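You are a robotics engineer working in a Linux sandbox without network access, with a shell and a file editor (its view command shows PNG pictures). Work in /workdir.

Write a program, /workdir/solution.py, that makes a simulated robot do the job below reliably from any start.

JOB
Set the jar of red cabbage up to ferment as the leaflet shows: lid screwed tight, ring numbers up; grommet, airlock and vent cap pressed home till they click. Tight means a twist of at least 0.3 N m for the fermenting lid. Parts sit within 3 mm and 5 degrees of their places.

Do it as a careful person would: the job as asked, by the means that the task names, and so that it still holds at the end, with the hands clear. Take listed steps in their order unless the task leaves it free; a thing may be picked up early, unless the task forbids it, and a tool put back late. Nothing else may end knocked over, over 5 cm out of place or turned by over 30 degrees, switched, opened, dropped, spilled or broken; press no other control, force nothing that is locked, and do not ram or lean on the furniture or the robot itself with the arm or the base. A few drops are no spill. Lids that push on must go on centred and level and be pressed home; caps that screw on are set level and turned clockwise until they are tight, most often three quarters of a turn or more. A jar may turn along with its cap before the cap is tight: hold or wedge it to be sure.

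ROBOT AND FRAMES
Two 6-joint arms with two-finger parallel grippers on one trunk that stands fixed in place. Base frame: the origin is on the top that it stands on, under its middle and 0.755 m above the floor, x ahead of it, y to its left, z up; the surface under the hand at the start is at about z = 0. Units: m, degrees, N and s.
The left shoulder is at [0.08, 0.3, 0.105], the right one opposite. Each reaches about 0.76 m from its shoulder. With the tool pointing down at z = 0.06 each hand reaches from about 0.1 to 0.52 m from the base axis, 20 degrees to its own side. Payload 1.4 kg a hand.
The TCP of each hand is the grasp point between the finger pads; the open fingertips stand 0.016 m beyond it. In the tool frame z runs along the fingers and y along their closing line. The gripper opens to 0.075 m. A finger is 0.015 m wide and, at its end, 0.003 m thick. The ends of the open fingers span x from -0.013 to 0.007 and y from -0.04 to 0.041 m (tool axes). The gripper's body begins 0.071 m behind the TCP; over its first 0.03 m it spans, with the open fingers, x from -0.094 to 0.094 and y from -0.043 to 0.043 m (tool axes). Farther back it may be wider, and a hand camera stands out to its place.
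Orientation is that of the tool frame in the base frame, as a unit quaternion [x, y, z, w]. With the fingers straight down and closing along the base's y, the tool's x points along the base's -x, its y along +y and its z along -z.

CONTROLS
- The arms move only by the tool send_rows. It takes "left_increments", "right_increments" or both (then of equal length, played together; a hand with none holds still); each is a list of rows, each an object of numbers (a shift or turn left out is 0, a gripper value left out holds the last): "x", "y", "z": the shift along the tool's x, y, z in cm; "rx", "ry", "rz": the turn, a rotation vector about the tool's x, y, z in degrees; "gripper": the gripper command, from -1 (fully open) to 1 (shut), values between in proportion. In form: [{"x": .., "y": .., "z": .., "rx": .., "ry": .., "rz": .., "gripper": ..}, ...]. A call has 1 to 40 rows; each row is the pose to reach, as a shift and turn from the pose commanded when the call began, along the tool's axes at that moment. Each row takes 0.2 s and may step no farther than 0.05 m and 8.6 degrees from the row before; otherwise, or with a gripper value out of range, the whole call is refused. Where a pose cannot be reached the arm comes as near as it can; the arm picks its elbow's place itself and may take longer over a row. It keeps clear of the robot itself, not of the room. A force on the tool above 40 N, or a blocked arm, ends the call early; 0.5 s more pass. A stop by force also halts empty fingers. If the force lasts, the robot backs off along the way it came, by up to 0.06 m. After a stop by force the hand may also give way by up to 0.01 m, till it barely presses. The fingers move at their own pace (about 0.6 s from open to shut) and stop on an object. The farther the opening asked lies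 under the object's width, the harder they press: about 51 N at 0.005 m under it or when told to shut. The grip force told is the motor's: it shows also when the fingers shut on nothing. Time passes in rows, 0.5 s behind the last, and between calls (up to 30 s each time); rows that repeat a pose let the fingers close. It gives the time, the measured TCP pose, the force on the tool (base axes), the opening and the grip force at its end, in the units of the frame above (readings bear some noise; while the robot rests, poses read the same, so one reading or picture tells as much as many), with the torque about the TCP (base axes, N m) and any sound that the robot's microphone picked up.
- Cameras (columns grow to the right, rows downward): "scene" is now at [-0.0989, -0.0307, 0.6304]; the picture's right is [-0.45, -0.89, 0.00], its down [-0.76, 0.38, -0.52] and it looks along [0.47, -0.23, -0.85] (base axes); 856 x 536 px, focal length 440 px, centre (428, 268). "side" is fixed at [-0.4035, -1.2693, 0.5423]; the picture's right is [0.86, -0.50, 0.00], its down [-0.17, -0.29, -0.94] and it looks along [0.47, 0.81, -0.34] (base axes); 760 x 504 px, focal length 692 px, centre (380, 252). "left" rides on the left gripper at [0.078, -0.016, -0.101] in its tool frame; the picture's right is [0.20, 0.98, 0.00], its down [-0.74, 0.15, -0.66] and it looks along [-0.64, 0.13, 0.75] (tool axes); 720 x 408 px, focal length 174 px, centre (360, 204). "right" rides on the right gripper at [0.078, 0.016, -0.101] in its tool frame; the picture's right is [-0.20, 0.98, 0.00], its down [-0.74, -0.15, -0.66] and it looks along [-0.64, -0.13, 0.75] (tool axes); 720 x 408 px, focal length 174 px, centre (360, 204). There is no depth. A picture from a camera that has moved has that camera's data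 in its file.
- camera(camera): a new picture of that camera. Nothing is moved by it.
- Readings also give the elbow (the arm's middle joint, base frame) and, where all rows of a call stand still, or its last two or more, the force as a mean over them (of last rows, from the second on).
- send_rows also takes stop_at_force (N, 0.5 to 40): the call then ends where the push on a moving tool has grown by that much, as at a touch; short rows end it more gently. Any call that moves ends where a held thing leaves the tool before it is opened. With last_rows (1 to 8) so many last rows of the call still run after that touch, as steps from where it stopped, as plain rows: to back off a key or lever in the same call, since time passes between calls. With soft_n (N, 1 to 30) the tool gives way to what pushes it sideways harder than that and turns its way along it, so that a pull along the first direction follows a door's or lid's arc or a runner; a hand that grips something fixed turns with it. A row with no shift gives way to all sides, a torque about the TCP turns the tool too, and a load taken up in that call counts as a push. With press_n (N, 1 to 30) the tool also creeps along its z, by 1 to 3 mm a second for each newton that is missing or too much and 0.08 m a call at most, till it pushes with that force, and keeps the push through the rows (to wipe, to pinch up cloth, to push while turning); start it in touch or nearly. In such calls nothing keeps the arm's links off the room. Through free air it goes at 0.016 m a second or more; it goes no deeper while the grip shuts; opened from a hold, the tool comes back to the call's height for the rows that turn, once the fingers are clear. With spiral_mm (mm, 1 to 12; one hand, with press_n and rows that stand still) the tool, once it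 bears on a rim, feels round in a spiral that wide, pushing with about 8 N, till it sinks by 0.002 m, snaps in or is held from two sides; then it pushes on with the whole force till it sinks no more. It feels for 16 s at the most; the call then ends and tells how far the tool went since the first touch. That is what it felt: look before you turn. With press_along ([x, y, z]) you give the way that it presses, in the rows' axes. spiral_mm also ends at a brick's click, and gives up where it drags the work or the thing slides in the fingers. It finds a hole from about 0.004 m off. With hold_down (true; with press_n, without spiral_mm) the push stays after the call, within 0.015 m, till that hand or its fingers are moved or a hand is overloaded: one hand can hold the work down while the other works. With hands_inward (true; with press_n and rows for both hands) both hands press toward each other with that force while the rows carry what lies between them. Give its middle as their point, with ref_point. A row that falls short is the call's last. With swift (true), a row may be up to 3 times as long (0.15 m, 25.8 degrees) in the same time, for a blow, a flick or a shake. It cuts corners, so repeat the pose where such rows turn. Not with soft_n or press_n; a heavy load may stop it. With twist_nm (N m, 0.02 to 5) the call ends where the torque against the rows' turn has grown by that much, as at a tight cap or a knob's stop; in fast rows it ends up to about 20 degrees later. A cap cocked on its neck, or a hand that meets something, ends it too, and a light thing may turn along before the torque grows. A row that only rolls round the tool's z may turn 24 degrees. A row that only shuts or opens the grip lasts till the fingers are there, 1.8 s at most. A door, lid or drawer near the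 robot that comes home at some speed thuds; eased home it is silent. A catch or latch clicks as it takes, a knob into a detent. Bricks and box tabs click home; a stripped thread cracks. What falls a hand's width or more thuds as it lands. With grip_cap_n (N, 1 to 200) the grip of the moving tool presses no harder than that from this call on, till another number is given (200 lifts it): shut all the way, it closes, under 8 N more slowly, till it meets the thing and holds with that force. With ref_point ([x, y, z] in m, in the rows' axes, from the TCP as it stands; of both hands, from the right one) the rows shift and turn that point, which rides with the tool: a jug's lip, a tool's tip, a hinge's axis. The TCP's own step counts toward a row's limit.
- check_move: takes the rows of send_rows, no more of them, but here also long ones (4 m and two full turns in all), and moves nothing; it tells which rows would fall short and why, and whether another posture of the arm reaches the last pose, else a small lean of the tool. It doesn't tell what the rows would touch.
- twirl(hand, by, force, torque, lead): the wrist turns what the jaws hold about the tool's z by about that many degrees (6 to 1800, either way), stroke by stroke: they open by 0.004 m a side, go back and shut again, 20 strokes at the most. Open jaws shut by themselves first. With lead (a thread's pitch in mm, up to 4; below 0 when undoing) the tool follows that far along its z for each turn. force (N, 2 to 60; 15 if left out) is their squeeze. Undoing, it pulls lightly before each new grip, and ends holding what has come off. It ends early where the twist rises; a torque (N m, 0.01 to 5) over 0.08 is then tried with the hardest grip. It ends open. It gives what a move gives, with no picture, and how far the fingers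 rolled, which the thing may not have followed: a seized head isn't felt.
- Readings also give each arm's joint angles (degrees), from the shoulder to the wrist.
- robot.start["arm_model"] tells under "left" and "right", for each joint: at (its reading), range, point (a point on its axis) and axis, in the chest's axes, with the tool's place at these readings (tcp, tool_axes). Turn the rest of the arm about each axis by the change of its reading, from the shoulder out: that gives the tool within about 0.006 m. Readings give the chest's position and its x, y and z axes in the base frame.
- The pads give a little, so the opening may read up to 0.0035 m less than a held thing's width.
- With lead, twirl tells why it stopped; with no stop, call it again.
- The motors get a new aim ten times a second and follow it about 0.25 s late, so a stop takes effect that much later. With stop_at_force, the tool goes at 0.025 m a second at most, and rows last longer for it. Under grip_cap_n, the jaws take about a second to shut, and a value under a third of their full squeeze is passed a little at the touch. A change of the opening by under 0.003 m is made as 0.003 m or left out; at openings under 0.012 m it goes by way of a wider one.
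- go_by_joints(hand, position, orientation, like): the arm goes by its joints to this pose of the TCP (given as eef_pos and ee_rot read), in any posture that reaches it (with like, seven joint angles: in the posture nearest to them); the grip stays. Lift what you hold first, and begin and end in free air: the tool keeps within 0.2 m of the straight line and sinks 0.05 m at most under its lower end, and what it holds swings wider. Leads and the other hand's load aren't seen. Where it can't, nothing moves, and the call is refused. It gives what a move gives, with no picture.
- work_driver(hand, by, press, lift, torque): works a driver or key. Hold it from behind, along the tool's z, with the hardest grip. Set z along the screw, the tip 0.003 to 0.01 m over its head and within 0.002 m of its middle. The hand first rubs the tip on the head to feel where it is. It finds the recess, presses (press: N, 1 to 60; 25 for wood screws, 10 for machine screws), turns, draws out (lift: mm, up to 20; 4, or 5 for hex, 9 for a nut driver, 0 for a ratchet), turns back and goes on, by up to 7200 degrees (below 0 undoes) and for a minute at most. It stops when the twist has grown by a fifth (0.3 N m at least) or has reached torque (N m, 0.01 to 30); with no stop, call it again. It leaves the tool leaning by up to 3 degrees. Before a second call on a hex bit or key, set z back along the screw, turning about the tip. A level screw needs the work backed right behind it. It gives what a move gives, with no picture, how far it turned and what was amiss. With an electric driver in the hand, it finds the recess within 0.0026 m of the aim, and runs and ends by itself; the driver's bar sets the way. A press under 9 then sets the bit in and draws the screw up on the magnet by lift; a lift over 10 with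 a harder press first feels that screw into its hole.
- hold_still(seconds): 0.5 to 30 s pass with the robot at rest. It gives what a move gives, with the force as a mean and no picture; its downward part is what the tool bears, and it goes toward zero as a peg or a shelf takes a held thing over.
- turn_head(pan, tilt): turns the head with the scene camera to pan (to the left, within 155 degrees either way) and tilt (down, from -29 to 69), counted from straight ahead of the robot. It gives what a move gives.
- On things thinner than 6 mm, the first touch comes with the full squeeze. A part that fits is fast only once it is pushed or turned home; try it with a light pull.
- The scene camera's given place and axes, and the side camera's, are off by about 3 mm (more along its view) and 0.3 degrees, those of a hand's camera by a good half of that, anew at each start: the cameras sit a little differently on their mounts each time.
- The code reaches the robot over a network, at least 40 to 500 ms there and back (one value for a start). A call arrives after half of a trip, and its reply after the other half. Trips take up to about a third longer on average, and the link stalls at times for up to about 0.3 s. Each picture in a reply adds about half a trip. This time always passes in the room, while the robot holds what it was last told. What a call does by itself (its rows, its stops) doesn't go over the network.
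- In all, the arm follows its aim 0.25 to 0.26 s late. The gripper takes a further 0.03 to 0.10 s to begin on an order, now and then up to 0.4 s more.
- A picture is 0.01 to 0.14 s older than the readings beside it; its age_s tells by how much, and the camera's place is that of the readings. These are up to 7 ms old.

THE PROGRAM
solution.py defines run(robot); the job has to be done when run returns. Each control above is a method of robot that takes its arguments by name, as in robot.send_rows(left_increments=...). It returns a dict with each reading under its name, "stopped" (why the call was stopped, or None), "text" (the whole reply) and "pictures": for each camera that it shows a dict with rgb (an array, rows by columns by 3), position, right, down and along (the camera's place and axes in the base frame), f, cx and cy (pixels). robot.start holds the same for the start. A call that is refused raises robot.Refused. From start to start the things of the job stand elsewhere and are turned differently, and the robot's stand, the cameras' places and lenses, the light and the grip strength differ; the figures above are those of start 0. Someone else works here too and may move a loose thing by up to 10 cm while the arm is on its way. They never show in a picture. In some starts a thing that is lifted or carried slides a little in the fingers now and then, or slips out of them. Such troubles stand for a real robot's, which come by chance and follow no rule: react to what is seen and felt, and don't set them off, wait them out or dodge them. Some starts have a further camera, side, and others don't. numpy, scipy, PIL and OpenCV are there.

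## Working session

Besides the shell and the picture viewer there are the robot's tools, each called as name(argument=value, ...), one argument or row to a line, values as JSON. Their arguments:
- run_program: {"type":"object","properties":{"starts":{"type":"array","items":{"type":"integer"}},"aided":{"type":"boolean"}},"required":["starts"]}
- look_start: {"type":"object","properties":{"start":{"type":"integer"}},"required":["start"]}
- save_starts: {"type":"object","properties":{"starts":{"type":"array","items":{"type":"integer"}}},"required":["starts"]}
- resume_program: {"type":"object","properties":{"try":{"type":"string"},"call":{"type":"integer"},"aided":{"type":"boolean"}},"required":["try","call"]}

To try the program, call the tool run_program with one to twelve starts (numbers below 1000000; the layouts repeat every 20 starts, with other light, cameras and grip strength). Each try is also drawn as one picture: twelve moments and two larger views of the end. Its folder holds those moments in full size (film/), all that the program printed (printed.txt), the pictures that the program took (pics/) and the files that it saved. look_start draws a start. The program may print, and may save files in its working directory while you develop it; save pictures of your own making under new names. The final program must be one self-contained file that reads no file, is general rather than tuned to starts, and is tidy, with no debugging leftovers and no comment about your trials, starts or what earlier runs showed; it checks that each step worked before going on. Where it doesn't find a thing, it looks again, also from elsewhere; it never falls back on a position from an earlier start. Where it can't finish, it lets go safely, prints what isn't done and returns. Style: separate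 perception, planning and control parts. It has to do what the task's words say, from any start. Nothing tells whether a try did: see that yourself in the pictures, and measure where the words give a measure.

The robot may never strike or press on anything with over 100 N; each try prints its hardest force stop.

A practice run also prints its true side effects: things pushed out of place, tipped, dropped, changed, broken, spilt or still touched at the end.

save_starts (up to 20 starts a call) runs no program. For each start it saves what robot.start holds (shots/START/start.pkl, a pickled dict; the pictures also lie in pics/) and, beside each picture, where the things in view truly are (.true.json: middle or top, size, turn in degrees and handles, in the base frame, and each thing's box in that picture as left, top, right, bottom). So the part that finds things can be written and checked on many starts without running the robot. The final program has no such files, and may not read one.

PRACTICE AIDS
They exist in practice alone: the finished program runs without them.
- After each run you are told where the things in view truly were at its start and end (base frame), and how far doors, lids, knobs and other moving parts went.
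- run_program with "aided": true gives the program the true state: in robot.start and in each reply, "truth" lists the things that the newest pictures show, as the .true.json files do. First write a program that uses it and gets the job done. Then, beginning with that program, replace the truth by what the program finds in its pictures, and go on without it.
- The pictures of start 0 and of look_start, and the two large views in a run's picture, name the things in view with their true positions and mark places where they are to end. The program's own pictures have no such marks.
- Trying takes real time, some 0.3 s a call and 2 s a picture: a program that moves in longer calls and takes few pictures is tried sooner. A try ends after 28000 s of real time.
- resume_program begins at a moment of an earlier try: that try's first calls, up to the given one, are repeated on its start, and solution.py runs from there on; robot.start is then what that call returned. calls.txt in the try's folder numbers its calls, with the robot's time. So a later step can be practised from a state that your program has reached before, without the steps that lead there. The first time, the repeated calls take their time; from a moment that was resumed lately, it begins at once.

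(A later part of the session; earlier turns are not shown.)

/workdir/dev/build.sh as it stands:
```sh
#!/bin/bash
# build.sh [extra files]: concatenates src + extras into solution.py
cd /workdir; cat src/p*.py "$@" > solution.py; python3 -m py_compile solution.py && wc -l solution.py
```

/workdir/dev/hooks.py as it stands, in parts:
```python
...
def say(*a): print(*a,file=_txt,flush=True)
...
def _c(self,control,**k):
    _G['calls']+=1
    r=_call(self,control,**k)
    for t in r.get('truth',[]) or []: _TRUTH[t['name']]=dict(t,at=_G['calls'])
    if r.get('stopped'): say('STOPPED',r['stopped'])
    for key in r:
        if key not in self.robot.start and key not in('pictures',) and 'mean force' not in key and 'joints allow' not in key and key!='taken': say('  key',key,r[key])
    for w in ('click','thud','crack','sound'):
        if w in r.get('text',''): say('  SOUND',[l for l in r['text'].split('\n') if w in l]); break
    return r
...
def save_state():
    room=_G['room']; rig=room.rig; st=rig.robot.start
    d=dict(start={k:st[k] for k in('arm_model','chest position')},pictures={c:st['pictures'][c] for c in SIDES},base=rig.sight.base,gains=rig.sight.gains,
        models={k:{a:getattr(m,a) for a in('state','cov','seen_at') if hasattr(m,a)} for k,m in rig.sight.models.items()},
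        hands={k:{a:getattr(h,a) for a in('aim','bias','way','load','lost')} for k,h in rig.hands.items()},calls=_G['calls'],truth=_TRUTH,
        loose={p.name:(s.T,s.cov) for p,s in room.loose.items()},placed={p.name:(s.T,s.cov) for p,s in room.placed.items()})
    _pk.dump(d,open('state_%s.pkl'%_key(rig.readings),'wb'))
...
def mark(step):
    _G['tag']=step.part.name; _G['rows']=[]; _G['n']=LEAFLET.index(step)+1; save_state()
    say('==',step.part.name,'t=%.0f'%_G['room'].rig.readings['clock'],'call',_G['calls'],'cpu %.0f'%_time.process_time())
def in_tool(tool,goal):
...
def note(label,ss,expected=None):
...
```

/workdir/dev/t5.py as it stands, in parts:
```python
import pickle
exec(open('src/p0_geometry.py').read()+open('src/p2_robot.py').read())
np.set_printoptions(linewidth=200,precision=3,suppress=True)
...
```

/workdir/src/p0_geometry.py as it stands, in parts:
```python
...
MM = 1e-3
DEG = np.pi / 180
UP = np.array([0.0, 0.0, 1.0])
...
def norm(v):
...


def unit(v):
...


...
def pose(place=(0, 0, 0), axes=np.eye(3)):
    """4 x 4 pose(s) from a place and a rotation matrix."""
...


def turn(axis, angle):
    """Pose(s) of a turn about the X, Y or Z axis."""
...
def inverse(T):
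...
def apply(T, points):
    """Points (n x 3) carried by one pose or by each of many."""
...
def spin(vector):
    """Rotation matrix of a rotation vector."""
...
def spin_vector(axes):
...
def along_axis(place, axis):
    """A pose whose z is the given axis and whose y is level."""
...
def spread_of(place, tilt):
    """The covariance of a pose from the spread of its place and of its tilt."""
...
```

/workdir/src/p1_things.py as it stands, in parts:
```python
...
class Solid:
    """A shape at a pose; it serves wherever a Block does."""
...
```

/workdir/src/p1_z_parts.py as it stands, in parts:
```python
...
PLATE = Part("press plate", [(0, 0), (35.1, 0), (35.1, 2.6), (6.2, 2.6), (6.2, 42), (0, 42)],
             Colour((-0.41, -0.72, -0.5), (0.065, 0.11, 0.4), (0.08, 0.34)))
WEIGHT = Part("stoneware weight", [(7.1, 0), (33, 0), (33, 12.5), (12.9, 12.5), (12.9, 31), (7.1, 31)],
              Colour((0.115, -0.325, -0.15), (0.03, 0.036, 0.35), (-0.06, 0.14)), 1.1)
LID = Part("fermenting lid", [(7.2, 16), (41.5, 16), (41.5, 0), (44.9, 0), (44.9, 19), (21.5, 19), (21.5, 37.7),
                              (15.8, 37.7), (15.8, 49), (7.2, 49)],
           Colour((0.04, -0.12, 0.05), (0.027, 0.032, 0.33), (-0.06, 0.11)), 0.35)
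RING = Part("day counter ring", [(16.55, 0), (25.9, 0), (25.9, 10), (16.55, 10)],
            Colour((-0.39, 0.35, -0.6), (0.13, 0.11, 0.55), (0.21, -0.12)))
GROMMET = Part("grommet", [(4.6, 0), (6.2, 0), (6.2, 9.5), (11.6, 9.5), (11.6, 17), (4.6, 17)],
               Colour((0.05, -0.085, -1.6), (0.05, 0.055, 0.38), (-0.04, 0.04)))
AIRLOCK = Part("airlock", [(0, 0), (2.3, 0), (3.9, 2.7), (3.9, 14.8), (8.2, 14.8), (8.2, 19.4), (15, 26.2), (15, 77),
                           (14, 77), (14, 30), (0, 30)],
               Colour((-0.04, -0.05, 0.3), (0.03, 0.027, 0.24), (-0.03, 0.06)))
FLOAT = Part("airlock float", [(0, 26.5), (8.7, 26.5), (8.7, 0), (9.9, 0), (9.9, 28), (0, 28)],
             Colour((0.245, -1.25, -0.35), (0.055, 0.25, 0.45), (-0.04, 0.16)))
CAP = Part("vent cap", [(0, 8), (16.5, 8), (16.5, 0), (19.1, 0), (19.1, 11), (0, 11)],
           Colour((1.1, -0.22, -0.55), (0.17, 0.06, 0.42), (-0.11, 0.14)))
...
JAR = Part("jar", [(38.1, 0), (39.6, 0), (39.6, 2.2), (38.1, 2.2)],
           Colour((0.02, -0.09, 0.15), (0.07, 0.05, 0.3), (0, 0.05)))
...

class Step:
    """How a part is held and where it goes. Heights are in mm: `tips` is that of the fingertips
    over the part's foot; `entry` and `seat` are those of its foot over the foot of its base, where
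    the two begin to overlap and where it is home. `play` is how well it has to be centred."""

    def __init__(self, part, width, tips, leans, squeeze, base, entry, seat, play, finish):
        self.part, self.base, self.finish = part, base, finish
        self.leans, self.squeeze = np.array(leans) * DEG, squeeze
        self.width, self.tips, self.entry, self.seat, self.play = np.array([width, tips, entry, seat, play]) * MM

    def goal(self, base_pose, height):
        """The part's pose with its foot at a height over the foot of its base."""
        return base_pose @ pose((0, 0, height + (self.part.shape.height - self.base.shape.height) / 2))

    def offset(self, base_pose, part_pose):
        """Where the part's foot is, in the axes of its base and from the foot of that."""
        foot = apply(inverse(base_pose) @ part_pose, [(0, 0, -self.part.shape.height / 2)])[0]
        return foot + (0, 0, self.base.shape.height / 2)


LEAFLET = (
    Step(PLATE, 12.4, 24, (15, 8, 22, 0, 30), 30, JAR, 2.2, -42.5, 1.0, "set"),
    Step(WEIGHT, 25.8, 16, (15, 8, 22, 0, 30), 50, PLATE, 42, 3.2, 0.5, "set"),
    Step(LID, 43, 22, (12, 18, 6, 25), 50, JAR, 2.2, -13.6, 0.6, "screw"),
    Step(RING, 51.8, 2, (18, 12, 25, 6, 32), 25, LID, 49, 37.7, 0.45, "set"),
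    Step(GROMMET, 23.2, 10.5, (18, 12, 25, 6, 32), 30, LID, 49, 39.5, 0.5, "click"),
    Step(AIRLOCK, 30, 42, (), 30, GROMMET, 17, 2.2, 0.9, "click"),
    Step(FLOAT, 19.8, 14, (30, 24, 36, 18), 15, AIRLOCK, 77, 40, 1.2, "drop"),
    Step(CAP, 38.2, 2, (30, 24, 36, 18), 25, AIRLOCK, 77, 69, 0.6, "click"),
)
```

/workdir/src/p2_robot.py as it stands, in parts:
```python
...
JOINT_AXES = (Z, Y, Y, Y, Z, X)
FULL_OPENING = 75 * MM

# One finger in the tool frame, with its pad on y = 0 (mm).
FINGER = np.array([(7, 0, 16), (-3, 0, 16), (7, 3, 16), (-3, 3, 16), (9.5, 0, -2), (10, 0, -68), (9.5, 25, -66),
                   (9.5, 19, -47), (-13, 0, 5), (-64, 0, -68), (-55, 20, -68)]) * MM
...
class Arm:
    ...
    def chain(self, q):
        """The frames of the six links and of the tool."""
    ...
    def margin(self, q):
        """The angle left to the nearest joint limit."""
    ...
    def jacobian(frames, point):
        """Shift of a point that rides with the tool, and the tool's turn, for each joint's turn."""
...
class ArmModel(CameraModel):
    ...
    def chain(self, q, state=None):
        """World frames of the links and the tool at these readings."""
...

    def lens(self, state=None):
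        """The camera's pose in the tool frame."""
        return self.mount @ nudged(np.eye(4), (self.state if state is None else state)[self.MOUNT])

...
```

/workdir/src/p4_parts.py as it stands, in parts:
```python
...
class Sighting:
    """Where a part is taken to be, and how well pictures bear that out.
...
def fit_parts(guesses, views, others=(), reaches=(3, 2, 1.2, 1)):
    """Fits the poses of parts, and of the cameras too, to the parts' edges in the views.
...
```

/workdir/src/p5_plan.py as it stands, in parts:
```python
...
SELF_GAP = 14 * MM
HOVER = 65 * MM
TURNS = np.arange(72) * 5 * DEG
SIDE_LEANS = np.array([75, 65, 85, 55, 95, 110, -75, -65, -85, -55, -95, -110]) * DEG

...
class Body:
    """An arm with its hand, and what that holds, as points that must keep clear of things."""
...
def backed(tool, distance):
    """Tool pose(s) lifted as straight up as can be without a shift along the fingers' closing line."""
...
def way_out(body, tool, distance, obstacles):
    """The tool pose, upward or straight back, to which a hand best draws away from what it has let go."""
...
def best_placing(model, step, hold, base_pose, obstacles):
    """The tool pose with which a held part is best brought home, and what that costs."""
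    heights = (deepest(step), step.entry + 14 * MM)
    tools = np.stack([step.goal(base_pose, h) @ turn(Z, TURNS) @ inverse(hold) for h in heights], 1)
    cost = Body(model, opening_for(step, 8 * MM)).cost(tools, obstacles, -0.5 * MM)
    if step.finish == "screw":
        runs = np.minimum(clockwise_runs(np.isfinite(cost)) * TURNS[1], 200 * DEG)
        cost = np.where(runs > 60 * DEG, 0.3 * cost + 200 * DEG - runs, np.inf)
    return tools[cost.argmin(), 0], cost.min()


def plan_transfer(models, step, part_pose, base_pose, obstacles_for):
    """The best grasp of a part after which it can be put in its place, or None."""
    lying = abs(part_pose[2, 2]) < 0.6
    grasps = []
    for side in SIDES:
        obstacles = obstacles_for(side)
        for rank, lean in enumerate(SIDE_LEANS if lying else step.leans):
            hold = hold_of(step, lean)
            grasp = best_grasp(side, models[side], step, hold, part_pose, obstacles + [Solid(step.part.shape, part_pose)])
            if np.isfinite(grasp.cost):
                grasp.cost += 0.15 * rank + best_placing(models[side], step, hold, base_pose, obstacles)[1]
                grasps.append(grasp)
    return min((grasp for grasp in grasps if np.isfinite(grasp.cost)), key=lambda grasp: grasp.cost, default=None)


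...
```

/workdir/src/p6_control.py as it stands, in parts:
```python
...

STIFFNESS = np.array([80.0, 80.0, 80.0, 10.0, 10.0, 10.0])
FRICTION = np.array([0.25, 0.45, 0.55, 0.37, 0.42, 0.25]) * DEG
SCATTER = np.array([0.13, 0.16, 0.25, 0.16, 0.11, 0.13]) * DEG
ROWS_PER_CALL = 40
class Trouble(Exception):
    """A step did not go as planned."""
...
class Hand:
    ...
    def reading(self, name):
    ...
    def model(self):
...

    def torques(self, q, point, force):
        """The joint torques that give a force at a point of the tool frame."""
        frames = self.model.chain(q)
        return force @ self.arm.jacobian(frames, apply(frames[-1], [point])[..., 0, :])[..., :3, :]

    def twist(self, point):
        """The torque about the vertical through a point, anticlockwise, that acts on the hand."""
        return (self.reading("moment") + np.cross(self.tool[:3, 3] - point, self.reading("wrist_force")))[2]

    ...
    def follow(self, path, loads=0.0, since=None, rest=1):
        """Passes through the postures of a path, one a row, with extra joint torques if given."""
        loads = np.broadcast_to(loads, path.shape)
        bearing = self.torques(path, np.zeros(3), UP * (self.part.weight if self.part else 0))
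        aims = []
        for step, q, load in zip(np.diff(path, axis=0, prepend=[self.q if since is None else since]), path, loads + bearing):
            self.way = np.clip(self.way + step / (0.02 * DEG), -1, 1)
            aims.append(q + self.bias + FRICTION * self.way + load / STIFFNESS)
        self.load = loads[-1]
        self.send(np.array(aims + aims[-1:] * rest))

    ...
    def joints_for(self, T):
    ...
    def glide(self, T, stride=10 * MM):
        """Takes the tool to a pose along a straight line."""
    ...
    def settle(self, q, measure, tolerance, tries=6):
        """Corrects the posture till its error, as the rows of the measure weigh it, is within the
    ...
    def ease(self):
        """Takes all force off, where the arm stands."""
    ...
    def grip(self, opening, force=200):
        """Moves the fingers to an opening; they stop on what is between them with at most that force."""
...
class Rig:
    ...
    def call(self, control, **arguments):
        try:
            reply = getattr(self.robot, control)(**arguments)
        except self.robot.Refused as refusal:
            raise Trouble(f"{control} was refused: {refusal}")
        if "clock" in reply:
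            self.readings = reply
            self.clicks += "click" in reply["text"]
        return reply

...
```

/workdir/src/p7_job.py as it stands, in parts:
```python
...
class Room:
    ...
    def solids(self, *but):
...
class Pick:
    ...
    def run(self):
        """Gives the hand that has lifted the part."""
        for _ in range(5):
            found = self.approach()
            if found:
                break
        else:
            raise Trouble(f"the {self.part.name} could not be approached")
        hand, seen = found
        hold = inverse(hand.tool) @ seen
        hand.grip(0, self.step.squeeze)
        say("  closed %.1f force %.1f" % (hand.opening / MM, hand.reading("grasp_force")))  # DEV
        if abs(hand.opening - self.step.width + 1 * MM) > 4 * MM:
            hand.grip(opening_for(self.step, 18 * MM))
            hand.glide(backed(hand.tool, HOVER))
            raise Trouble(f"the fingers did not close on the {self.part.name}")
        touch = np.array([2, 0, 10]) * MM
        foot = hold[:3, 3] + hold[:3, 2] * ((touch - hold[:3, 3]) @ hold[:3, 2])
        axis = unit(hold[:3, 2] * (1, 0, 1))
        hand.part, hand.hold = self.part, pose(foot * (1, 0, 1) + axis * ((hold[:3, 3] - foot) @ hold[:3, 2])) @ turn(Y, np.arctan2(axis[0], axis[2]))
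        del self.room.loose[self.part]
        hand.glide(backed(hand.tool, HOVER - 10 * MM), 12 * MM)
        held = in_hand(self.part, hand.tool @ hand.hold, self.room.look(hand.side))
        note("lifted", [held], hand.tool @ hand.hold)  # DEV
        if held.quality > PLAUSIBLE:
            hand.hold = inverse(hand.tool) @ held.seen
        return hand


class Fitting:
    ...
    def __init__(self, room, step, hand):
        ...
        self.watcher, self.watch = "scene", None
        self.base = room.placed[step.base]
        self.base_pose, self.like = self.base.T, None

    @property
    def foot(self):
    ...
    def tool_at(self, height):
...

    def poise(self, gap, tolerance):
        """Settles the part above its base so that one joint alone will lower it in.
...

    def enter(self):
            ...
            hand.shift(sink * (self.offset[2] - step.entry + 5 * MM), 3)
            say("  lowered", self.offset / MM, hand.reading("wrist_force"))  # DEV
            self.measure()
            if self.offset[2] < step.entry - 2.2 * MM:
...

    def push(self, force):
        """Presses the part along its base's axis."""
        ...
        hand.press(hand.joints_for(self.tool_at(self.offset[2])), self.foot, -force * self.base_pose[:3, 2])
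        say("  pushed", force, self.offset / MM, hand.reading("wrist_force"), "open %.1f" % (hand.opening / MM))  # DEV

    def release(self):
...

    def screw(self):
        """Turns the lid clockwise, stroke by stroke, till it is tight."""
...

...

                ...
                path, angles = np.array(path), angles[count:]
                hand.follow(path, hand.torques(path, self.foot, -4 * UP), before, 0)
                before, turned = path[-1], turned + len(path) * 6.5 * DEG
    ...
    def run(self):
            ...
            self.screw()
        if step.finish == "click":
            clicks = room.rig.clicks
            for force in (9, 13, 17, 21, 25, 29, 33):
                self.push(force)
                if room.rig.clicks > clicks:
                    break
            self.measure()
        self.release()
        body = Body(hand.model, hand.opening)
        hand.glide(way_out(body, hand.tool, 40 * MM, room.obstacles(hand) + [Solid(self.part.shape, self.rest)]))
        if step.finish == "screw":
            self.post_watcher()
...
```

View /workdir/runs/019_start9/ov6.jpg

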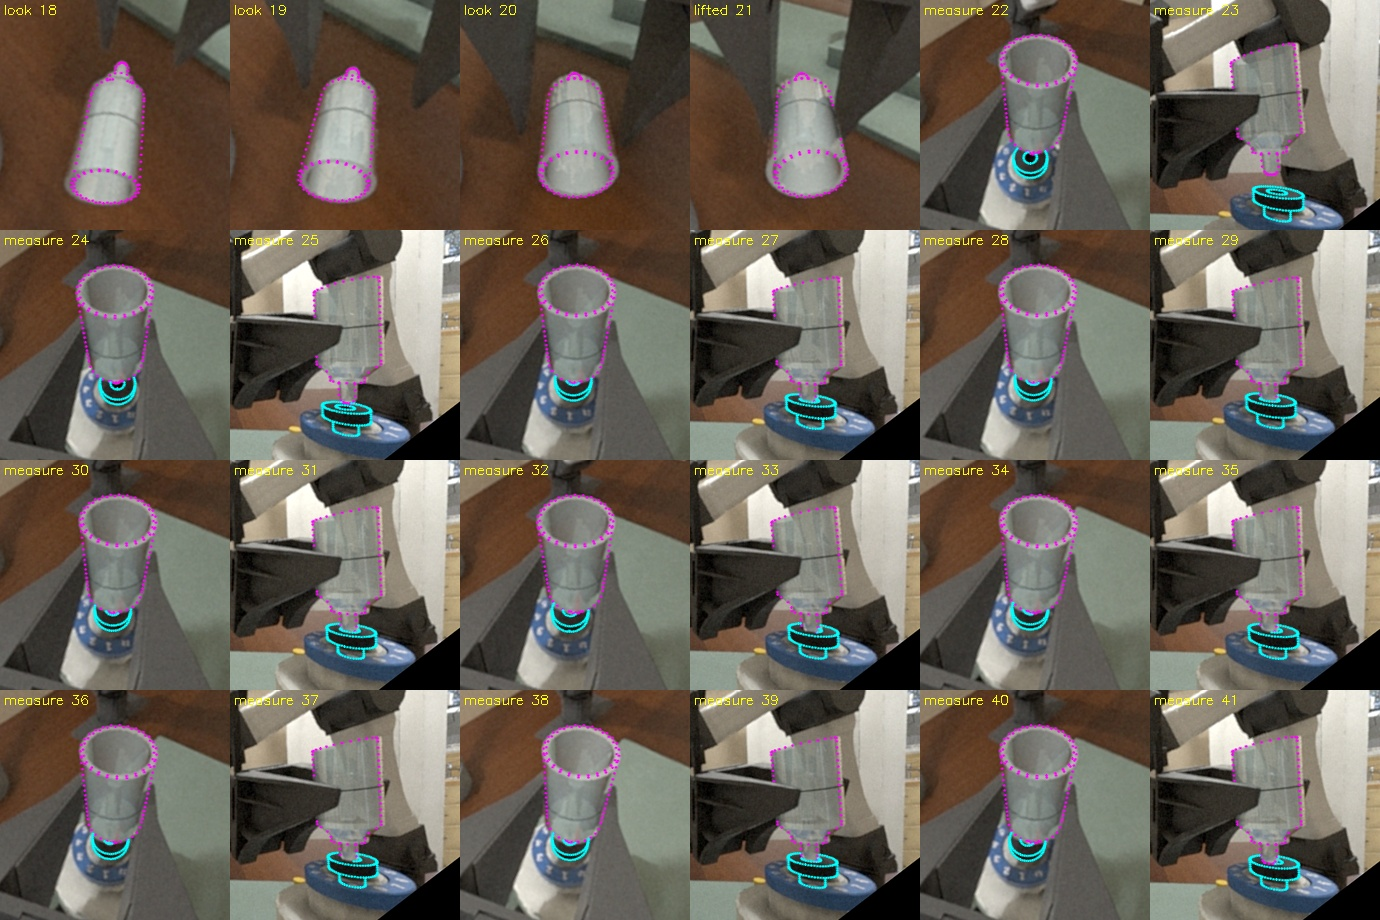

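```bash
cd /workdir && python3 - <<'E'
s=open('src/p1_z_parts.py').read()
i=s.index('class Step:')
s=s[:i]+'''class Step:
    """How a part is held and where it goes. Lengths are given in mm.

    `width` is the part's where it is gripped, with the fingertips `tips` over its foot, and `crown`
    the opening at which both fingertips bear on its top. `entry` and `seat` are the heights of its
    foot over the foot of its base where the two begin to overlap and where it is home. `bore` is
    the radius on which they fit, below zero if the part goes into its base and not over it, and
    `play` the gap between them.
    """

    def __init__(self, part, base, finish, width, tips, crown, leans, squeeze, entry, seat, bore, play):
        self.part, self.base, self.finish = part, base, finish
        self.leans, self.squeeze = np.array(leans) * DEG, squeeze
        self.width, self.tips, self.crown = np.array([width, tips, crown]) * MM
        self.entry, self.seat, self.bore, self.play = np.array([entry, seat, bore, play]) * MM

    def goal(self, base_pose, height):
        """The part's pose with its foot at a height over the foot of its base."""
        return base_pose @ pose((0, 0, height + (self.part.shape.height - self.base.shape.height) / 2))

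    def offset(self, base_pose, part_pose):
        """Where the part's foot is, in the axes of its base and from the foot of that."""
        foot = apply(inverse(base_pose) @ part_pose, [(0, 0, -self.part.shape.height / 2)])[0]
        return foot + (0, 0, self.base.shape.height / 2)


STEEP, MIDDLING, SLOPING = (15, 8, 22, 0, 30), (18, 12, 25, 6, 32), (30, 24, 36, 18, 44)
LEAFLET = (
    #    part    base     finish   width tips crown leans  squeeze entry seat  bore  play
    Step(PLATE,   JAR,     "set",   12.4, 24,   0,   STEEP,    30, 2.2, -42.5, -35.1, 2.4),
    Step(WEIGHT,  PLATE,   "set",   25.8, 16,   17,  STEEP,    50, 42,  3.2,   7.1,   0.9),
    Step(LID,     JAR,     "screw", 43.0, 22,   20,  STEEP,    50, 2.2, -13.6, 41.5,  1.2),
    Step(RING,    LID,     "set",   51.8, 2,    39,  MIDDLING, 25, 49,  37.7,  16.5,  0.8),
    Step(GROMMET, LID,     "click", 23.2, 10.5, 13,  MIDDLING, 10, 49,  39.5,  -6.2,  1.0),
    Step(AIRLOCK, GROMMET, "click", 30.0, 42,   26,  (),       50, 17,  2.2,   -3.9,  2.0),
    Step(FLOAT,   AIRLOCK, "drop",  19.8, 14,   0,   SLOPING,  15, 77,  40,    -9.9,  4.0),
    Step(CAP,     AIRLOCK, "click", 38.2, 2,    13,  SLOPING,  25, 77,  69,    16.5,  1.2),
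)
'''
open('src/p1_z_parts.py','w').write(s)

s=open('src/p5_plan.py').read()
s=s.replace('''def plan_transfer(''','''def slanted(tool, foot, axis, low, angle, shift):
    """A tool pose tilted about a point of the tool frame, so that one side dips along an axis,
    and shifted toward that side."""
    middle = apply(tool, [foot])[0]
    return pose(middle + shift * low, spin(angle * np.cross(axis, low))) @ pose(-middle) @ tool


def can_push(model, tools, point, force):
    """From which tool poses the joints can be aimed far enough ahead to push with a force."""
    q = model.joints_for(tools)
    return model.arm.margin(q + model.torques(q, point, force) / STIFFNESS) > 2 * DEG


def best_pressing(model, step, part_pose, like, obstacles):
    """How both fingertips best bear on a part's top: its pose in the tool frame, the tool's pose and the cost."""
    options = []
    for lean in np.array([10, 18, 26, 34, 42, 50, -15, -30, -45]) * DEG:
        down = np.array([np.sin(lean), 0, np.cos(lean)])
        touch = FINGER[(FINGER[:2] @ down).argmax()]
        hold = pose(touch + down * step.part.shape.height / 2) @ turn(Y, np.pi + lean)
        tools = part_pose @ turn(Z, TURNS) @ inverse(hold)
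        cost = Body(model, step.crown).cost(np.stack([tools, backed(tools, 12 * MM)], 1), obstacles)
        cost += np.where(can_push(model, tools, touch, -HARDEST_PUSH * part_pose[:3, 2]), 0, np.inf)
        cost += abs(lean) + 0.5 * norm(spin_vector(tools[:, :3, :3] @ like[:3, :3].T))
        options.append((hold, tools[cost.argmin()], cost.min()))
    return min(options, key=lambda option: option[2])


def plan_transfer(''')
s=s.replace('''HOVER = 65 * MM
''','''HOVER = 65 * MM
HARDEST_PUSH = 34
''')
s=s.replace('''        cost = np.where(runs > 60 * DEG, 0.3 * cost + 200 * DEG - runs, np.inf)
''','''        cost = np.where(runs > 60 * DEG, 0.3 * cost + 200 * DEG - runs, np.inf)
    if step.part is AIRLOCK:
        cost += np.where(can_push(model, tools[:, 0], hold[:3, 3], -HARDEST_PUSH * UP), 0, np.inf)
''')
open('src/p5_plan.py','w').write(s)

s=open('src/p2_robot.py').read()
s=s.replace('''FULL_OPENING = 75 * MM
''','''STIFFNESS = np.array([80.0, 80.0, 80.0, 10.0, 10.0, 10.0])
FULL_OPENING = 75 * MM
''')
s=s.replace('''    def lens(self, state=None):''','''    def torques(self, q, point, force):
        """The joint torques that give a force at a point of the tool frame."""
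        frames = self.chain(q)
        rates = self.arm.jacobian(frames, apply(frames[-1], [point])[..., 0, :])[..., :3, :]
        return (np.asarray(force)[..., None] * rates).sum(-2)

    def lens(self, state=None):''')
open('src/p2_robot.py','w').write(s)

s=open('src/p6_control.py').read()
s=s.replace('''STIFFNESS = np.array([80.0, 80.0, 80.0, 10.0, 10.0, 10.0])
''','')
i=s.index('    def torques(');j=s.index('    def twist(')
s=s[:i]+s[j:]
s=s.replace('self.torques(','self.model.torques(')
open('src/p6_control.py','w').write(s)

s=open('src/p7_job.py').read()
s=s.replace('hand.torques(','hand.model.torques(')
i=s.index('    def poise(');j=s.index('    def push(')
s=s[:i]+'''    def poise(self, tool, tolerance):
        """Settles the part's foot where it would be with the tool at a pose; its height matters less."""
        hand = self.hand
        q = hand.joints_for(tool)
        rates = hand.arm.jacobian(hand.model.chain(q), apply(tool, [self.foot])[0])
        measure = np.r_[np.diag([1, 1, 0.4]) @ rates[:3], 0.015 * rates[3:5]]
        hand.settle(q, measure, tolerance, 4)
        say("  poised", measure @ (q - hand.q) / MM)  # DEV

    def stroke(self, tools, forces):
        """Takes the tool through some poses, bearing with a force at the part's foot in each."""
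        hand = self.hand
        shares = np.arange(1, 4 * len(tools) + 1) / 4
        ends = np.r_[[hand.q], hand.joints_for(np.array(tools))]
        path, forces = (np.transpose([np.interp(shares, np.arange(len(ends)), column) for column in table.T])
                        for table in (ends, np.r_[[np.zeros(3)], forces]))
        hand.follow(path, hand.model.torques(path, self.foot, forces))

    def sides(self):
        """The sides toward which the arm can dip the part, best first."""
        hand, axis, tool = self.hand, self.base_pose[:3, 2], self.tool_at(self.step.entry)
        closing = unit(tool[:3, 1] - axis * (tool[:3, 1] @ axis))
        around = np.arange(8) * np.pi / 4
        lows = np.outer(np.cos(around), closing) + np.outer(np.sin(around), np.cross(axis, closing))
        tools = np.array([[slanted(tool, self.foot, axis, low, self.slant, 0)] for low in lows])
        cost = Body(hand.model, hand.opening).cost(tools, self.room.obstacles(hand), -1 * MM) + 2 * np.abs(np.sin(around))
        return list(lows[np.argsort(cost)][:np.isfinite(cost).sum()])

    def try_straight(self):
        """Lowers the part as it is to sit."""
        step = self.step
        self.hand.glide(self.tool_at(step.entry + 4 * MM), 6 * MM)
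        self.poise(self.tool_at(step.entry + 3 * MM), 1 * MM)
        self.measure()
        self.poise(self.tool_at(step.entry + 3 * MM), 0.35 * step.play)
        self.stroke([self.tool_at(step.entry - depth * MM) for depth in (1, 5)], np.outer((0, -3), self.base_pose[:3, 2]))

    def try_slanted(self, low):
        """Dips one side of the part past the rim, draws it against the wall there and rights it."""
        step, dip = self.step, abs(self.step.bore) * np.sin(self.slant)
        aside = np.sign(step.bore) * (step.play + 1.5 * MM)

        def tool(height, slant, shift):
            return slanted(self.tool_at(step.entry + height), self.foot, self.base_pose[:3, 2], low, slant, shift)

        self.hand.glide(tool(dip + 3 * MM, self.slant, aside), 6 * MM)
        self.measure()
        self.poise(tool(dip + 2 * MM, self.slant, aside), 0.7 * MM)
        down, across = -self.base_pose[:3, 2], -np.sign(step.bore) * low
        self.stroke([tool(-1.5 * MM, self.slant, aside), tool(-2.5 * MM, self.slant, -aside),
                     tool(-4 * MM, 0.3 * self.slant, -0.5 * aside), tool(-6 * MM, 0, 0)],
                    [1.0 * down, 1.5 * down + 2 * across, 3 * down + 1.5 * across, 3 * down])

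    def enter(self):
        """Lowers the part till it overlaps its base; where it catches on the rim, lifts it and aims anew."""
        hand, step = self.hand, self.step
        sides = self.sides()
        for low in ([None] * (step.play > 1.5 * MM) + sides + [None]) * 2:
            if low is None:
                self.try_straight()
            else:
                self.try_slanted(low)
            say("  lowered", low, self.offset / MM, hand.reading("wrist_force"))  # DEV
            self.measure()
            if self.offset[2] < step.entry - 3 * MM:
                return
            hand.ease()
            hand.glide(backed(hand.tool, 6 * MM))
        raise Trouble(f"the {self.part.name} does not go in")

'''+s[j:]
s=s.replace('''        self.base_pose, self.like = self.base.T, None
''','''        self.base_pose, self.like = self.base.T, None
        self.slant = np.clip(2.5 * MM / abs(step.bore), 3 * DEG, 10 * DEG)
''')
s=s.replace('''        if step.finish == "click":
            clicks = room.rig.clicks
            for force in (9, 13, 17, 21, 25, 29, 33):
                self.push(force)
                if room.rig.clicks > clicks:
                    break
            self.measure()
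        self.release()
        body = Body(hand.model, hand.opening)
        hand.glide(way_out(body, hand.tool, 40 * MM, room.obstacles(hand) + [Solid(self.part.shape, self.rest)]))
''','''        if self.part is AIRLOCK:
            self.click()
            self.measure()
        self.release()
        self.withdraw()
        if step.finish == "click" and self.part is not AIRLOCK:
            self.press_top()
''')
s=s.replace('''    def screw(self):''','''    def withdraw(self):
        hand = self.hand
        obstacles = self.room.obstacles(hand) + [Solid(self.part.shape, self.rest)]
        hand.glide(way_out(Body(hand.model, hand.opening), hand.tool, 40 * MM, obstacles))

    def click(self):
        """Pushes ever harder till the part clicks."""
        clicks = self.room.rig.clicks
        for force in np.linspace(7, HARDEST_PUSH, 10):
            self.push(force)
            if self.room.rig.clicks > clicks:
                break
        self.push(4)
        return self.room.rig.clicks > clicks

    def press_top(self):
        """Presses the part home with the fingertips."""
        room, hand, step = self.room, self.hand, self.step
        hand.hold, self.like, cost = best_pressing(hand.model, step, along_axis(self.rest[:3, 3], UP), hand.tool, room.obstacles(hand))
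        say("  pressing lean %.0f cost %.1f" % (np.arctan2(-hand.hold[0, 2], -hand.hold[2, 2]) / DEG, cost))  # DEV
        if not np.isfinite(cost):
            raise Trouble(f"the {self.part.name} cannot be pressed")
        height = step.offset(self.base_pose, self.rest)[2]
        hand.grip(step.crown)
        hand.glide(self.tool_at(height + 20 * MM))
        hand.glide(self.tool_at(height + 4 * MM))
        views = self.views()
        guesses = [Sighting(self.part, self.rest, spread_of(2 * MM, 3 * DEG)),
                   Sighting(step.base, self.base.T, self.base.cov + spread_of(1 * MM, 0.2 * DEG))]
        part, base = fit_parts(guesses, views, room.solids(step.base))
        note("above", [part, base])  # DEV
        self.base_pose = base.seen
        height = step.offset(base.T, part.T)[2]
        self.poise(self.tool_at(height + 3 * MM), 0.8 * MM)
        self.stroke([self.tool_at(height), self.tool_at(height - 2 * MM)], np.outer((0, -4), self.base_pose[:3, 2]))
        say("  touched", self.offset / MM, hand.reading("wrist_force"))  # DEV
        self.click()
        hand.ease()
        hand.glide(backed(hand.tool, 35 * MM))
        hand.grip(40 * MM)

    def screw(self):''')
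s=s.replace('''        if abs(hand.opening - self.step.width + 1 * MM) > 4 * MM:''','''        if not -(10 if self.part is GROMMET else 5) * MM < hand.opening - self.step.width < 3 * MM:''')
s=s.replace('''"open %.1f" % (hand.opening / MM))  # DEV''','''"open %.1f" % (hand.opening / MM), truly(self.part))  # DEV''')
s=s.replace('''self.offset / MM, hand.reading("wrist_force"))  # DEV
            self.measure()''','''self.offset / MM, hand.reading("wrist_force"))  # DEV
            self.measure()''')
open('src/p7_job.py','w').write(s)
s=open('dev/hooks.py').read()
s+='''def truly(part):
    t=_TRUTH.get(part.name); b=_TRUTH.get('fermenting board')
    return 'true %s tilt %s%s'%(np.round((np.array(t['centre'])-np.r_[b['centre'][:2],0])/MM),t['tilt'],'' if t['at']>=_G['calls']-2 else ' (old)') if t and b else ''
'''
open('dev/hooks.py','w').write(s)
E
dev/build.sh dev/hooks.py
```

```text
2215 solution.py
```

resume_program(
  try="017_start9",
  call=240,
  aided=true,
)

```text
start 9: the program crashed; ended at 373 s after 17 calls; force stops 0; side effects: kraut grommet is still touched; picture: runs/020_start9/film.png
truly, at the start (base frame, m): press plate middle [0.203, 0.06, 0.033], turned 171.0 degrees; stoneware weight middle [0.445, 0.172, 0.022], turned 83.0 degrees; day counter ring middle [0.246, -0.184, 0.017], turned -170.0 degrees; airlock float middle [0.23, -0.282, 0.026], turned -123.0 degrees; fermenting lid middle [0.281, 0.192, 0.037], turned 143.0 degrees; grommet middle [0.211, -0.076, 0.021], turned -19.0 degrees; airlock middle [0.096, -0.05, 0.016], turned 134.0 degrees; vent cap middle [0.389, -0.085, 0.018], turned -31.0 degrees; candlestick middle [0.63, 0.388, 0.07], turned -96.0 degrees; dinner candle middle [0.63, 0.389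, 0.238], turned 88.0 degrees; jar of red cabbage middle [0.3, -0.02, 0.075], turned -90.0 degrees; fermenting board middle [0.3, -0.02, 0.019], turned -90.0 degrees; leaflet middle [0.665, 0.05, 0.133], turned -90.0 degrees; serving turntable middle [0.625, -0.556, 0.022], turned to -0.0 degrees (shut 0.0, open 360.0); candlestick middle [0.682, 0.529, 0.07], turned -88.0 degrees; dinner candle middle [0.682, 0.531, 0.238], turned 96.0 degrees
truly, at the end (base frame, m): press plate middle [0.299, -0.022, 0.113], turned 167.0 degrees; stoneware weight middle [0.299, -0.021, 0.111], turned 38.0 degrees; day counter ring middle [0.299, -0.02, 0.164], turned -149.0 degrees; airlock float middle [0.23, -0.282, 0.026], turned -123.0 degrees; fermenting lid middle [0.3, -0.02, 0.146], turned -7.0 degrees; grommet middle [0.301, -0.017, 0.188], turned -8.0 degrees; airlock middle [0.096, -0.05, 0.016], turned 134.0 degrees; vent cap middle [0.389, -0.085, 0.018], turned -31.0 degrees; jar of red cabbage middle [0.3, -0.02, 0.075], turned -93.0 degrees; fermenting board middle [0.3, -0.02, 0.019], turned -90.0 degrees; leaflet middle [0.665, 0.05, 0.133], turned -90.0 degrees; dinner candle middle [0.63, 0.389, 0.238], turned 88.0 degrees; candlestick middle [0.63, 0.388, 0.07], turned -96.0 degrees
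truly, parts that move: serving turntable turns from 0 (shut) to 360 (open) degrees: -0 at the start, -0 to -0 on the way, -0 at the end
Traceback (most recent call last):
  File "solution.py", line 2118, in run
    Fitting(room, step, hand).run()
    ~~~~~~~~~~~~~~~~~~~~~~~~~~~~~^^
  File "solution.py", line 2069, in run
    self.enter()
    ~~~~~~~~~~^^
  File "solution.py", line 1952, in enter
    for low in ([None] * (step.play > 1.5 * MM) + sides + [None]) * 2:
                ~~~~~~~^~~~~~~~~~~~~~~~~~~~~~~~
TypeError: can't multiply sequence by non-int of type 'numpy.bool'
```

```bash
cd /workdir; grep -v '^       ' runs/020_start9/log.txt | cut -c1-190
```

```text
resumed 341.0_0.2767_0.2896 /workdir/runs/019_start9/state_341.0_0.2767_0.2896.pkl
== grommet t=341 call 242 cpu 0
grasp right lean 32 cost 5.5
  look c245 pics [0] grommet q0.82 (m0.78 s0.84 sh1.0) at [-89.9 -56.3  20.6] tilt 0.5 | true [-89. -56.  21.] tilt 0
  look c248 pics [1, 0] grommet q0.72 (m0.62 s0.79 sh2.0) at [-89.9 -56.2  20.7] tilt 0.9 | true [-89. -56.  21.] tilt 0
  at grasp [ 0.23  0.35 -0.76 -0.17  0.35  0.08]
  look c250 pics [2, 0, 1] grommet q0.68 (m0.57 s0.75 sh3.0) at [-89.9 -56.4  20.8] tilt 1.1 | true [-89. -56.  21.] tilt 0
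  at grasp [-0.19  0.25 -0.54  0.02  0.58  0.19]
  closed 17.0 force 8.0
  lifted c254 pics [3] grommet q0.39 (m0.23 s0.54 sh0.9) at [-88.7 -59.5  74.2] tilt 1.1 | true [-89. -56.  74.] tilt 1 moved [ 0.4  -3.8  -0.33  0.67  1.65]
  watcher left
  measure c259 pics [4, 5] grommet q0.49 (m0.37 s0.58 sh1.7) at [  0.3   3.7 186.7] tilt 0.8 | true [  1.   3. 188.] tilt 2 moved [ 2.2  -0.67 -0.99 -0.21  0.29]
  offset [ 1.33  2.28 58.07] entry 49.0 tilt 1.0
```

```bash
cd /workdir && sed -i 's/\[None\] \* (step.play > 1.5 \* MM)/[None] * int(step.play > 1.5 * MM)/' src/p7_job.py && dev/build.sh dev/hooks.py
```

```text
2215 solution.py
```

resume_program(
  try="017_start9",
  call=240,
  aided=true,
)

```text
start 9: the program ran to its end; ended at 498 s after 105 calls; force stops 0; side effects: kraut airlock is still touched; picture: runs/021_start9/film.png
truly, at the start (base frame, m): press plate middle [0.203, 0.06, 0.033], turned 171.0 degrees; stoneware weight middle [0.445, 0.172, 0.022], turned 83.0 degrees; day counter ring middle [0.246, -0.184, 0.017], turned -170.0 degrees; airlock float middle [0.23, -0.282, 0.026], turned -123.0 degrees; fermenting lid middle [0.281, 0.192, 0.037], turned 143.0 degrees; grommet middle [0.211, -0.076, 0.021], turned -19.0 degrees; airlock middle [0.096, -0.05, 0.016], turned 134.0 degrees; vent cap middle [0.389, -0.085, 0.018], turned -31.0 degrees; candlestick middle [0.63, 0.388, 0.07], turned -96.0 degrees; dinner candle middle [0.63, 0.389, 0.238], turned 88.0 degrees; jar of red cabbage middle [0.3, -0.02, 0.075], turned -90.0 degrees; fermenting board middle [0.3, -0.02, 0.019], turned -90.0 degrees; leaflet middle [0.665, 0.05, 0.133], turned -90.0 degrees; serving turntable middle [0.625, -0.556,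 0.022], turned to -0.0 degrees (shut 0.0, open 360.0); candlestick middle [0.682, 0.529, 0.07], turned -88.0 degrees; dinner candle middle [0.682, 0.531, 0.238], turned 96.0 degrees
truly, at the end (base frame, m): press plate middle [0.3, -0.021, 0.113], turned 167.0 degrees; stoneware weight middle [0.3, -0.02, 0.112], turned 38.0 degrees; day counter ring middle [0.3, -0.02, 0.165], turned -149.0 degrees; airlock float middle [0.23, -0.282, 0.026], turned -123.0 degrees; fermenting lid middle [0.301, -0.019, 0.146], turned -8.0 degrees; grommet middle [0.301, -0.019, 0.171], turned 10.0 degrees; airlock middle [0.301, -0.019, 0.203], turned -18.0 degrees; vent cap middle [0.389, -0.085, 0.018], turned -31.0 degrees; jar of red cabbage middle [0.3, -0.02, 0.075], turned -93.0 degrees; fermenting board middle [0.3, -0.02, 0.019], turned -90.0 degrees; leaflet middle [0.665, 0.05, 0.133], turned -90.0 degrees; dinner candle middle [0.63, 0.389, 0.238], turned 88.0 degrees
truly, parts that move: serving turntable turns from 0 (shut) to 360 (open) degrees: -0 at the start, -0 to -0 on the way, -0 at the end
Not done: airlock (stopped in row 4 (right hand): the arm was blocked; the commanded pose is now the measured one)
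```

```bash
cd /workdir; grep -v '^       ' runs/021_start9/log.txt | cut -c1-190
```

```text
resumed 341.0_0.2767_0.2896 /workdir/runs/020_start9/state_341.0_0.2767_0.2896.pkl
== grommet t=341 call 242 cpu 0
grasp right lean 32 cost 5.5
  look c245 pics [0] grommet q0.82 (m0.77 s0.85 sh1.0) at [-89.6 -56.   20.6] tilt 0.3 | true [-89. -56.  21.] tilt 0
  look c248 pics [1, 0] grommet q0.73 (m0.62 s0.81 sh2.0) at [-89.5 -55.9  20.5] tilt 0.8 | true [-89. -56.  21.] tilt 0
  at grasp [ 0.37  0.36 -0.94  0.17  0.42 -0.03]
  look c250 pics [2, 0, 1] grommet q0.69 (m0.55 s0.78 sh3.0) at [-89.4 -55.8  20.5] tilt 1.1 | true [-89. -56.  21.] tilt 0
  at grasp [-0.4   0.01 -0.15  0.3   0.56  0.08]
  closed 16.6 force 7.9
  lifted c254 pics [3] grommet q0.30 (m0.27 s0.40 sh0.7) at [-87.9 -53.5  72.7] tilt 3.8 | true [-89. -57.  74.] tilt 1 moved [ 2.45  1.81 -1.25 -3.13  2.27]
  watcher left
  measure c259 pics [4, 5] grommet q0.55 (m0.44 s0.63 sh1.6) at [  1.    1.3 189.2] tilt 1.9 | true [  1.   1. 190.] tilt 2 moved [ 0.28 -0.86  0.09 -0.36  1.56]
  offset [ 1.56 -0.25 60.72] entry 49.0 tilt 1.9
  measure c262 pics [6, 7] grommet q0.53 (m0.40 s0.62 sh1.5) at [ -1.4   1.8 179. ] tilt 9.6 | true [ -1.   1. 181.] tilt 10 moved [ 0.06  0.05 -0.45 -0.21 -0.74]
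  offset [-2.03  1.71 50.82] entry 49.0 tilt 10.2
  poised [ 0.09 -0.12  0.5  -0.11  0.03]
  lowered [ 0.77 -0.64  0.01] [-0.87  0.07 41.55] [2.8, 1.0, 5.7]
  measure c265 pics [8, 9] grommet q0.55 (m0.34 s0.70 sh1.0) at [  0.3   0.1 170. ] tilt 1.4 | true [  0.   0. 172.] tilt 1 moved [-0.35 -0.08  0.09 -0.33  1.28]
  offset [-0.07 -0.9  41.89] entry 49.0 tilt 1.7
  down [-0.16  0.79 42.2 ] [1.2, 1.2, 4.2]
  pushed 3 [ 0.46 -0.57 41.56] [-1.7, -2.3, 1.0] open 22.2 true [  0.   1. 172.] tilt 1
  pushed 5 [ 0.08 -0.5  41.15] [0.5, -0.5, 4.6] open 22.2 true [  0.   1. 172.] tilt 1
  measure c270 pics [10, 11] grommet q0.56 (m0.32 s0.74 sh1.0) at [  0.6   1.1 170.2] tilt 1.1 | true [  0.   1. 172.] tilt 1 moved [ 0.32  0.03 -0.14  0.45 -0.54]
  offset [ 0.21  0.17 41.92] entry 49.0 tilt 0.5
  pressing lean 34 cost 1.2
  above c278 pics [12, 13] grommet q0.71 (m0.60 s0.78 sh1.3) at [  0.9   1.2 170.9] tilt 0.6 | true [  0.   0. 172.] tilt 0
  poised [-0.23  0.56 -0.05  0.11 -0.09]
  touched [ 1.21 -0.43 41.43] [1.7, 1.4, 8.1]
  pushed 7.0 [ 1.5  -1.07 40.98] [0.4, 0.1, 6.6] open 13.3 true [  0.   1. 172.] tilt 0
  pushed 10.0 [ 1.4  -1.78 40.45] [1.3, 1.8, 10.4] open 13.3 true [  0.   1. 172.] tilt 0
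  pushed 13.0 [ 1.13 -2.23 39.48] [0.7, 1.7, 13.7] open 13.3 true [  0.   1. 172.] tilt 0
  pushed 16.0 [ 0.06 -2.57 38.78] [0.6, 0.6, 16.3] open 13.3 true [  0.   1. 172.] tilt 0
  pushed 19.0 [ 0.76 -3.47 36.1 ] [-0.2, -0.4, 17.4] open 13.3 true [  0.   1. 172.] tilt 0
  key heard snap
  pushed 22.0 [-0.29 -5.18 31.31] [0.8, 0.0, 22.0] open 13.3 true [  0.   0. 171.] tilt 0
  pushed 25.0 [ 0.05 -5.51 30.98] [0.4, 0.0, 26.0] open 13.3 true [  0.   0. 171.] tilt 0
  pushed 28.0 [ 0.03 -5.79 30.51] [-1.7, -1.3, 26.6] open 13.3 true [  0.   0. 171.] tilt 0
  pushed 31.0 [-0.45 -5.51 29.88] [-0.3, -0.4, 31.4] open 13.3 true [  0.   0. 171.] tilt 0
  pushed 34.0 [-0.62 -5.69 29.46] [-0.2, 0.3, 34.7] open 13.3 true [  0.   0. 171.] tilt 0
  pushed 4 [ 1.02 -0.09 39.6 ] [-1.3, -0.3, 7.6] open 13.3 true [  0.   0. 171.] tilt 0
  inspect c295 pics [14, 15] grommet q0.72 (m0.61 s0.79 sh1.5) at [  1.5   1.3 170.5] tilt 1.7 | true [  0.   0. 171.] tilt 0
  ended [-0.5  -0.06 41.49] seat 39.5 tilt 2.3
== airlock t=422 call 295 cpu 5
grasp right lean -75 cost 5.3
  look c298 pics [16] airlock q0.64 (m0.69 s0.61 sh1.0) at [-204.1  -28.8   16.3] tilt 90.3 | true [-204.  -30.   16.] tilt 90
  look c301 pics [17, 16] airlock q0.64 (m0.65 s0.63 sh2.0) at [-204.5  -28.7   16.6] tilt 90.0 | true [-204.  -30.   16.] tilt 90
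  at grasp [-0.74 -0.5  -1.49  0.2   0.07 -0.09]
  look c303 pics [18, 16, 17] airlock q0.57 (m0.59 s0.56 sh3.0) at [-203.9  -28.1   15.1] tilt 91.5 | true [-204.  -30.   16.] tilt 90
  at grasp [0.87 0.2  0.41 0.64 2.42 0.06]
  closed 31.1 force 45.3
  lifted c310 pics [19] airlock q0.57 (m0.68 s0.55 sh0.9) at [-198.2  -38.8   71.5] tilt 90.4 | true [-198.  -37.   70.] tilt 90 moved [ 2.18 -1.97  1.25 -1.58  0.4 ]
  watcher left
  measure c315 pics [20, 21] airlock q0.53 (m0.43 s0.60 sh1.9) at [  3.6   1.7 228.8] tilt 0.8 | true [  4.   2. 228.] tilt 2 moved [1.36 0.74 1.1  0.56 0.4 ]
  offset [ 3.44  0.75 27.29] entry 17.0 tilt 2.1
  poised [-0.03 -0.6  -0.02  0.05 -0.19]
  measure c318 pics [22, 23] airlock q0.50 (m0.36 s0.58 sh1.9) at [  4.1   1.5 221.1] tilt 0.9 | true [  3.   2. 220.] tilt 1 moved [ 0.59  1.78  0.36  2.03 -0.89]
  offset [ 4.06 -0.01 19.92] entry 17.0 tilt 1.8
  poised [-1.46  0.12  0.21 -0.04 -0.16]
  lowered None [ 1.89  0.25 14.76] [0.1, -1.2, 4.5]
  measure c325 pics [24, 25] airlock q0.56 (m0.39 s0.68 sh1.8) at [  1.8   1.8 216.6] tilt 2.7 | true [  1.   2. 216.] tilt 3 moved [-0.65 -0.82 -0.33 -1.38  0.75]
  offset [-0.28  0.72 15.54] entry 17.0 tilt 1.5
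  measure c330 pics [26, 27] airlock q0.55 (m0.46 s0.62 sh1.9) at [ -0.3   2.  220.4] tilt 6.8 | true [  0.   2. 220.] tilt 8 moved [-0.25 -0.74 -0.24 -1.08  0.26]
  offset [ 3.16  1.94 19.4 ] entry 17.0 tilt 8.9
  poised [ 0.08 -0.59  0.13  0.11 -0.25]
  lowered [-0.92 -0.39  0.02] [-0.52 -1.76  3.46] [-3.3, 0.2, 1.5]
  measure c333 pics [28, 29] airlock q0.61 (m0.46 s0.72 sh1.6) at [  1.5   1.4 205. ] tilt 2.6 | true [  0.   1. 204.] tilt 2 moved [ 0.74  0.94  0.43  1.47 -0.67]
  offset [ 1.73 -1.97  3.74] entry 17.0 tilt 2.7
  down [ 0.86 -0.42  3.9 ] [2.1, -3.1, 3.3]
  pushed 3 [ 0.99 -1.55  3.52] [-0.3, 0.7, 0.8] open 31.1 true [  1.   1. 204.] tilt 2
  pushed 5 [ 1.43 -1.39  2.24] [-2.6, -0.9, 6.5] open 31.1 true [  0.   0. 204.] tilt 1
  measure c338 pics [30, 31] airlock q0.61 (m0.44 s0.73 sh1.6) at [  1.2   1.4 204.7] tilt 1.6 | true [  0.   0. 204.] tilt 1 moved [-0.18 -0.23  0.18 -0.49  0.61]
  offset [-0.28 -0.75  3.25] entry 17.0 tilt 1.2
  pushed 7.0 [ 1.55 -1.92  2.72] [-2.1, -0.9, 5.2] open 31.1 true [  1.   1. 204.] tilt 2
  pushed 10.0 [ 1.1  -1.13  1.54] [1.6, -0.5, 10.7] open 31.1 true [  1.   1. 204.] tilt 1
  pushed 13.0 [ 0.77 -1.    0.65] [-0.4, 0.9, 13.3] open 31.1 true [  1.   1. 204.] tilt 1
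  key heard snap
  pushed 16.0 [ 0.87 -1.1  -0.48] [1.7, -0.4, 17.9] open 31.1 true [  1.   1. 203.] tilt 1
  pushed 19.0 [ 1.01 -1.51 -1.2 ] [0.8, 1.2, 19.9] open 31.1 true [  0.   1. 203.] tilt 1
  pushed 22.0 [ 0.11 -1.4  -2.42] [-0.3, -0.1, 22.9] open 31.1 true [  0.   1. 203.] tilt 1
  pushed 25.0 [ 0.24 -1.62 -5.27] [0.7, 0.2, 24.9] open 31.1 true [  0.   1. 203.] tilt 0
  pushed 28.0 [ 0.75 -1.56 -7.4 ] [-1.1, 0.6, 28.7] open 31.1 true [  0.   0. 203.] tilt 0
STOPPED stopped in row 4 (right hand): the arm was blocked; the commanded pose is now the measured one
  key stops so far 1
  key stopped in row 4 (right hand) the arm was blocked; the commanded pose is now the measured one
TROUBLE stopped in row 4 (right hand): the arm was blocked; the commanded pose is now the measured one
```

```bash
cd /workdir && python3 - <<'E'
s=open('src/p6_control.py').read()
s=s.replace('''self.clicks += "click" in reply["text"]''','''self.clicks += any(word in str(reply.get("heard")) for word in ("snap", "click"))''')
open('src/p6_control.py','w').write(s)
s=open('src/p1_z_parts.py').read()
s=s.replace('10, 49,  39.5,','10, 49,  41,  ')
open('src/p1_z_parts.py','w').write(s)
s=open('dev/hooks.py').read()
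s=s.replace("""say('==',step.part.name,'t=%.0f'%_G['room'].rig.readings['clock'],'call',_G['calls'],""","""say('==',step.part.name,'t=%.0f'%_G['room'].rig.readings['clock'],'resume at',_G.get('moved',0),""")
s=s.replace("""    for t in r.get('truth',[]) or []: _TRUTH[t['name']]=dict(t,at=_G['calls'])
    if r.get('stopped')""","""    if 'clock' in r: _G['moved']=_G['calls']
    for t in r.get('truth',[]) or []: _TRUTH[t['name']]=dict(t,at=_G['calls'])
    if r.get('stopped')""")
s=s.replace("calls=_G['calls'],truth=_TRUTH","calls=_G.get('moved',0),truth=_TRUTH")
open('dev/hooks.py','w').write(s)
E
dev/build.sh dev/hooks.py; grep -n ' 42[12]\.' runs/021_start9/calls.txt
```

```text
2216 solution.py
291:291 421.8 s send_rows
292:292 421.9 s camera
293:293 422.2 s camera
```

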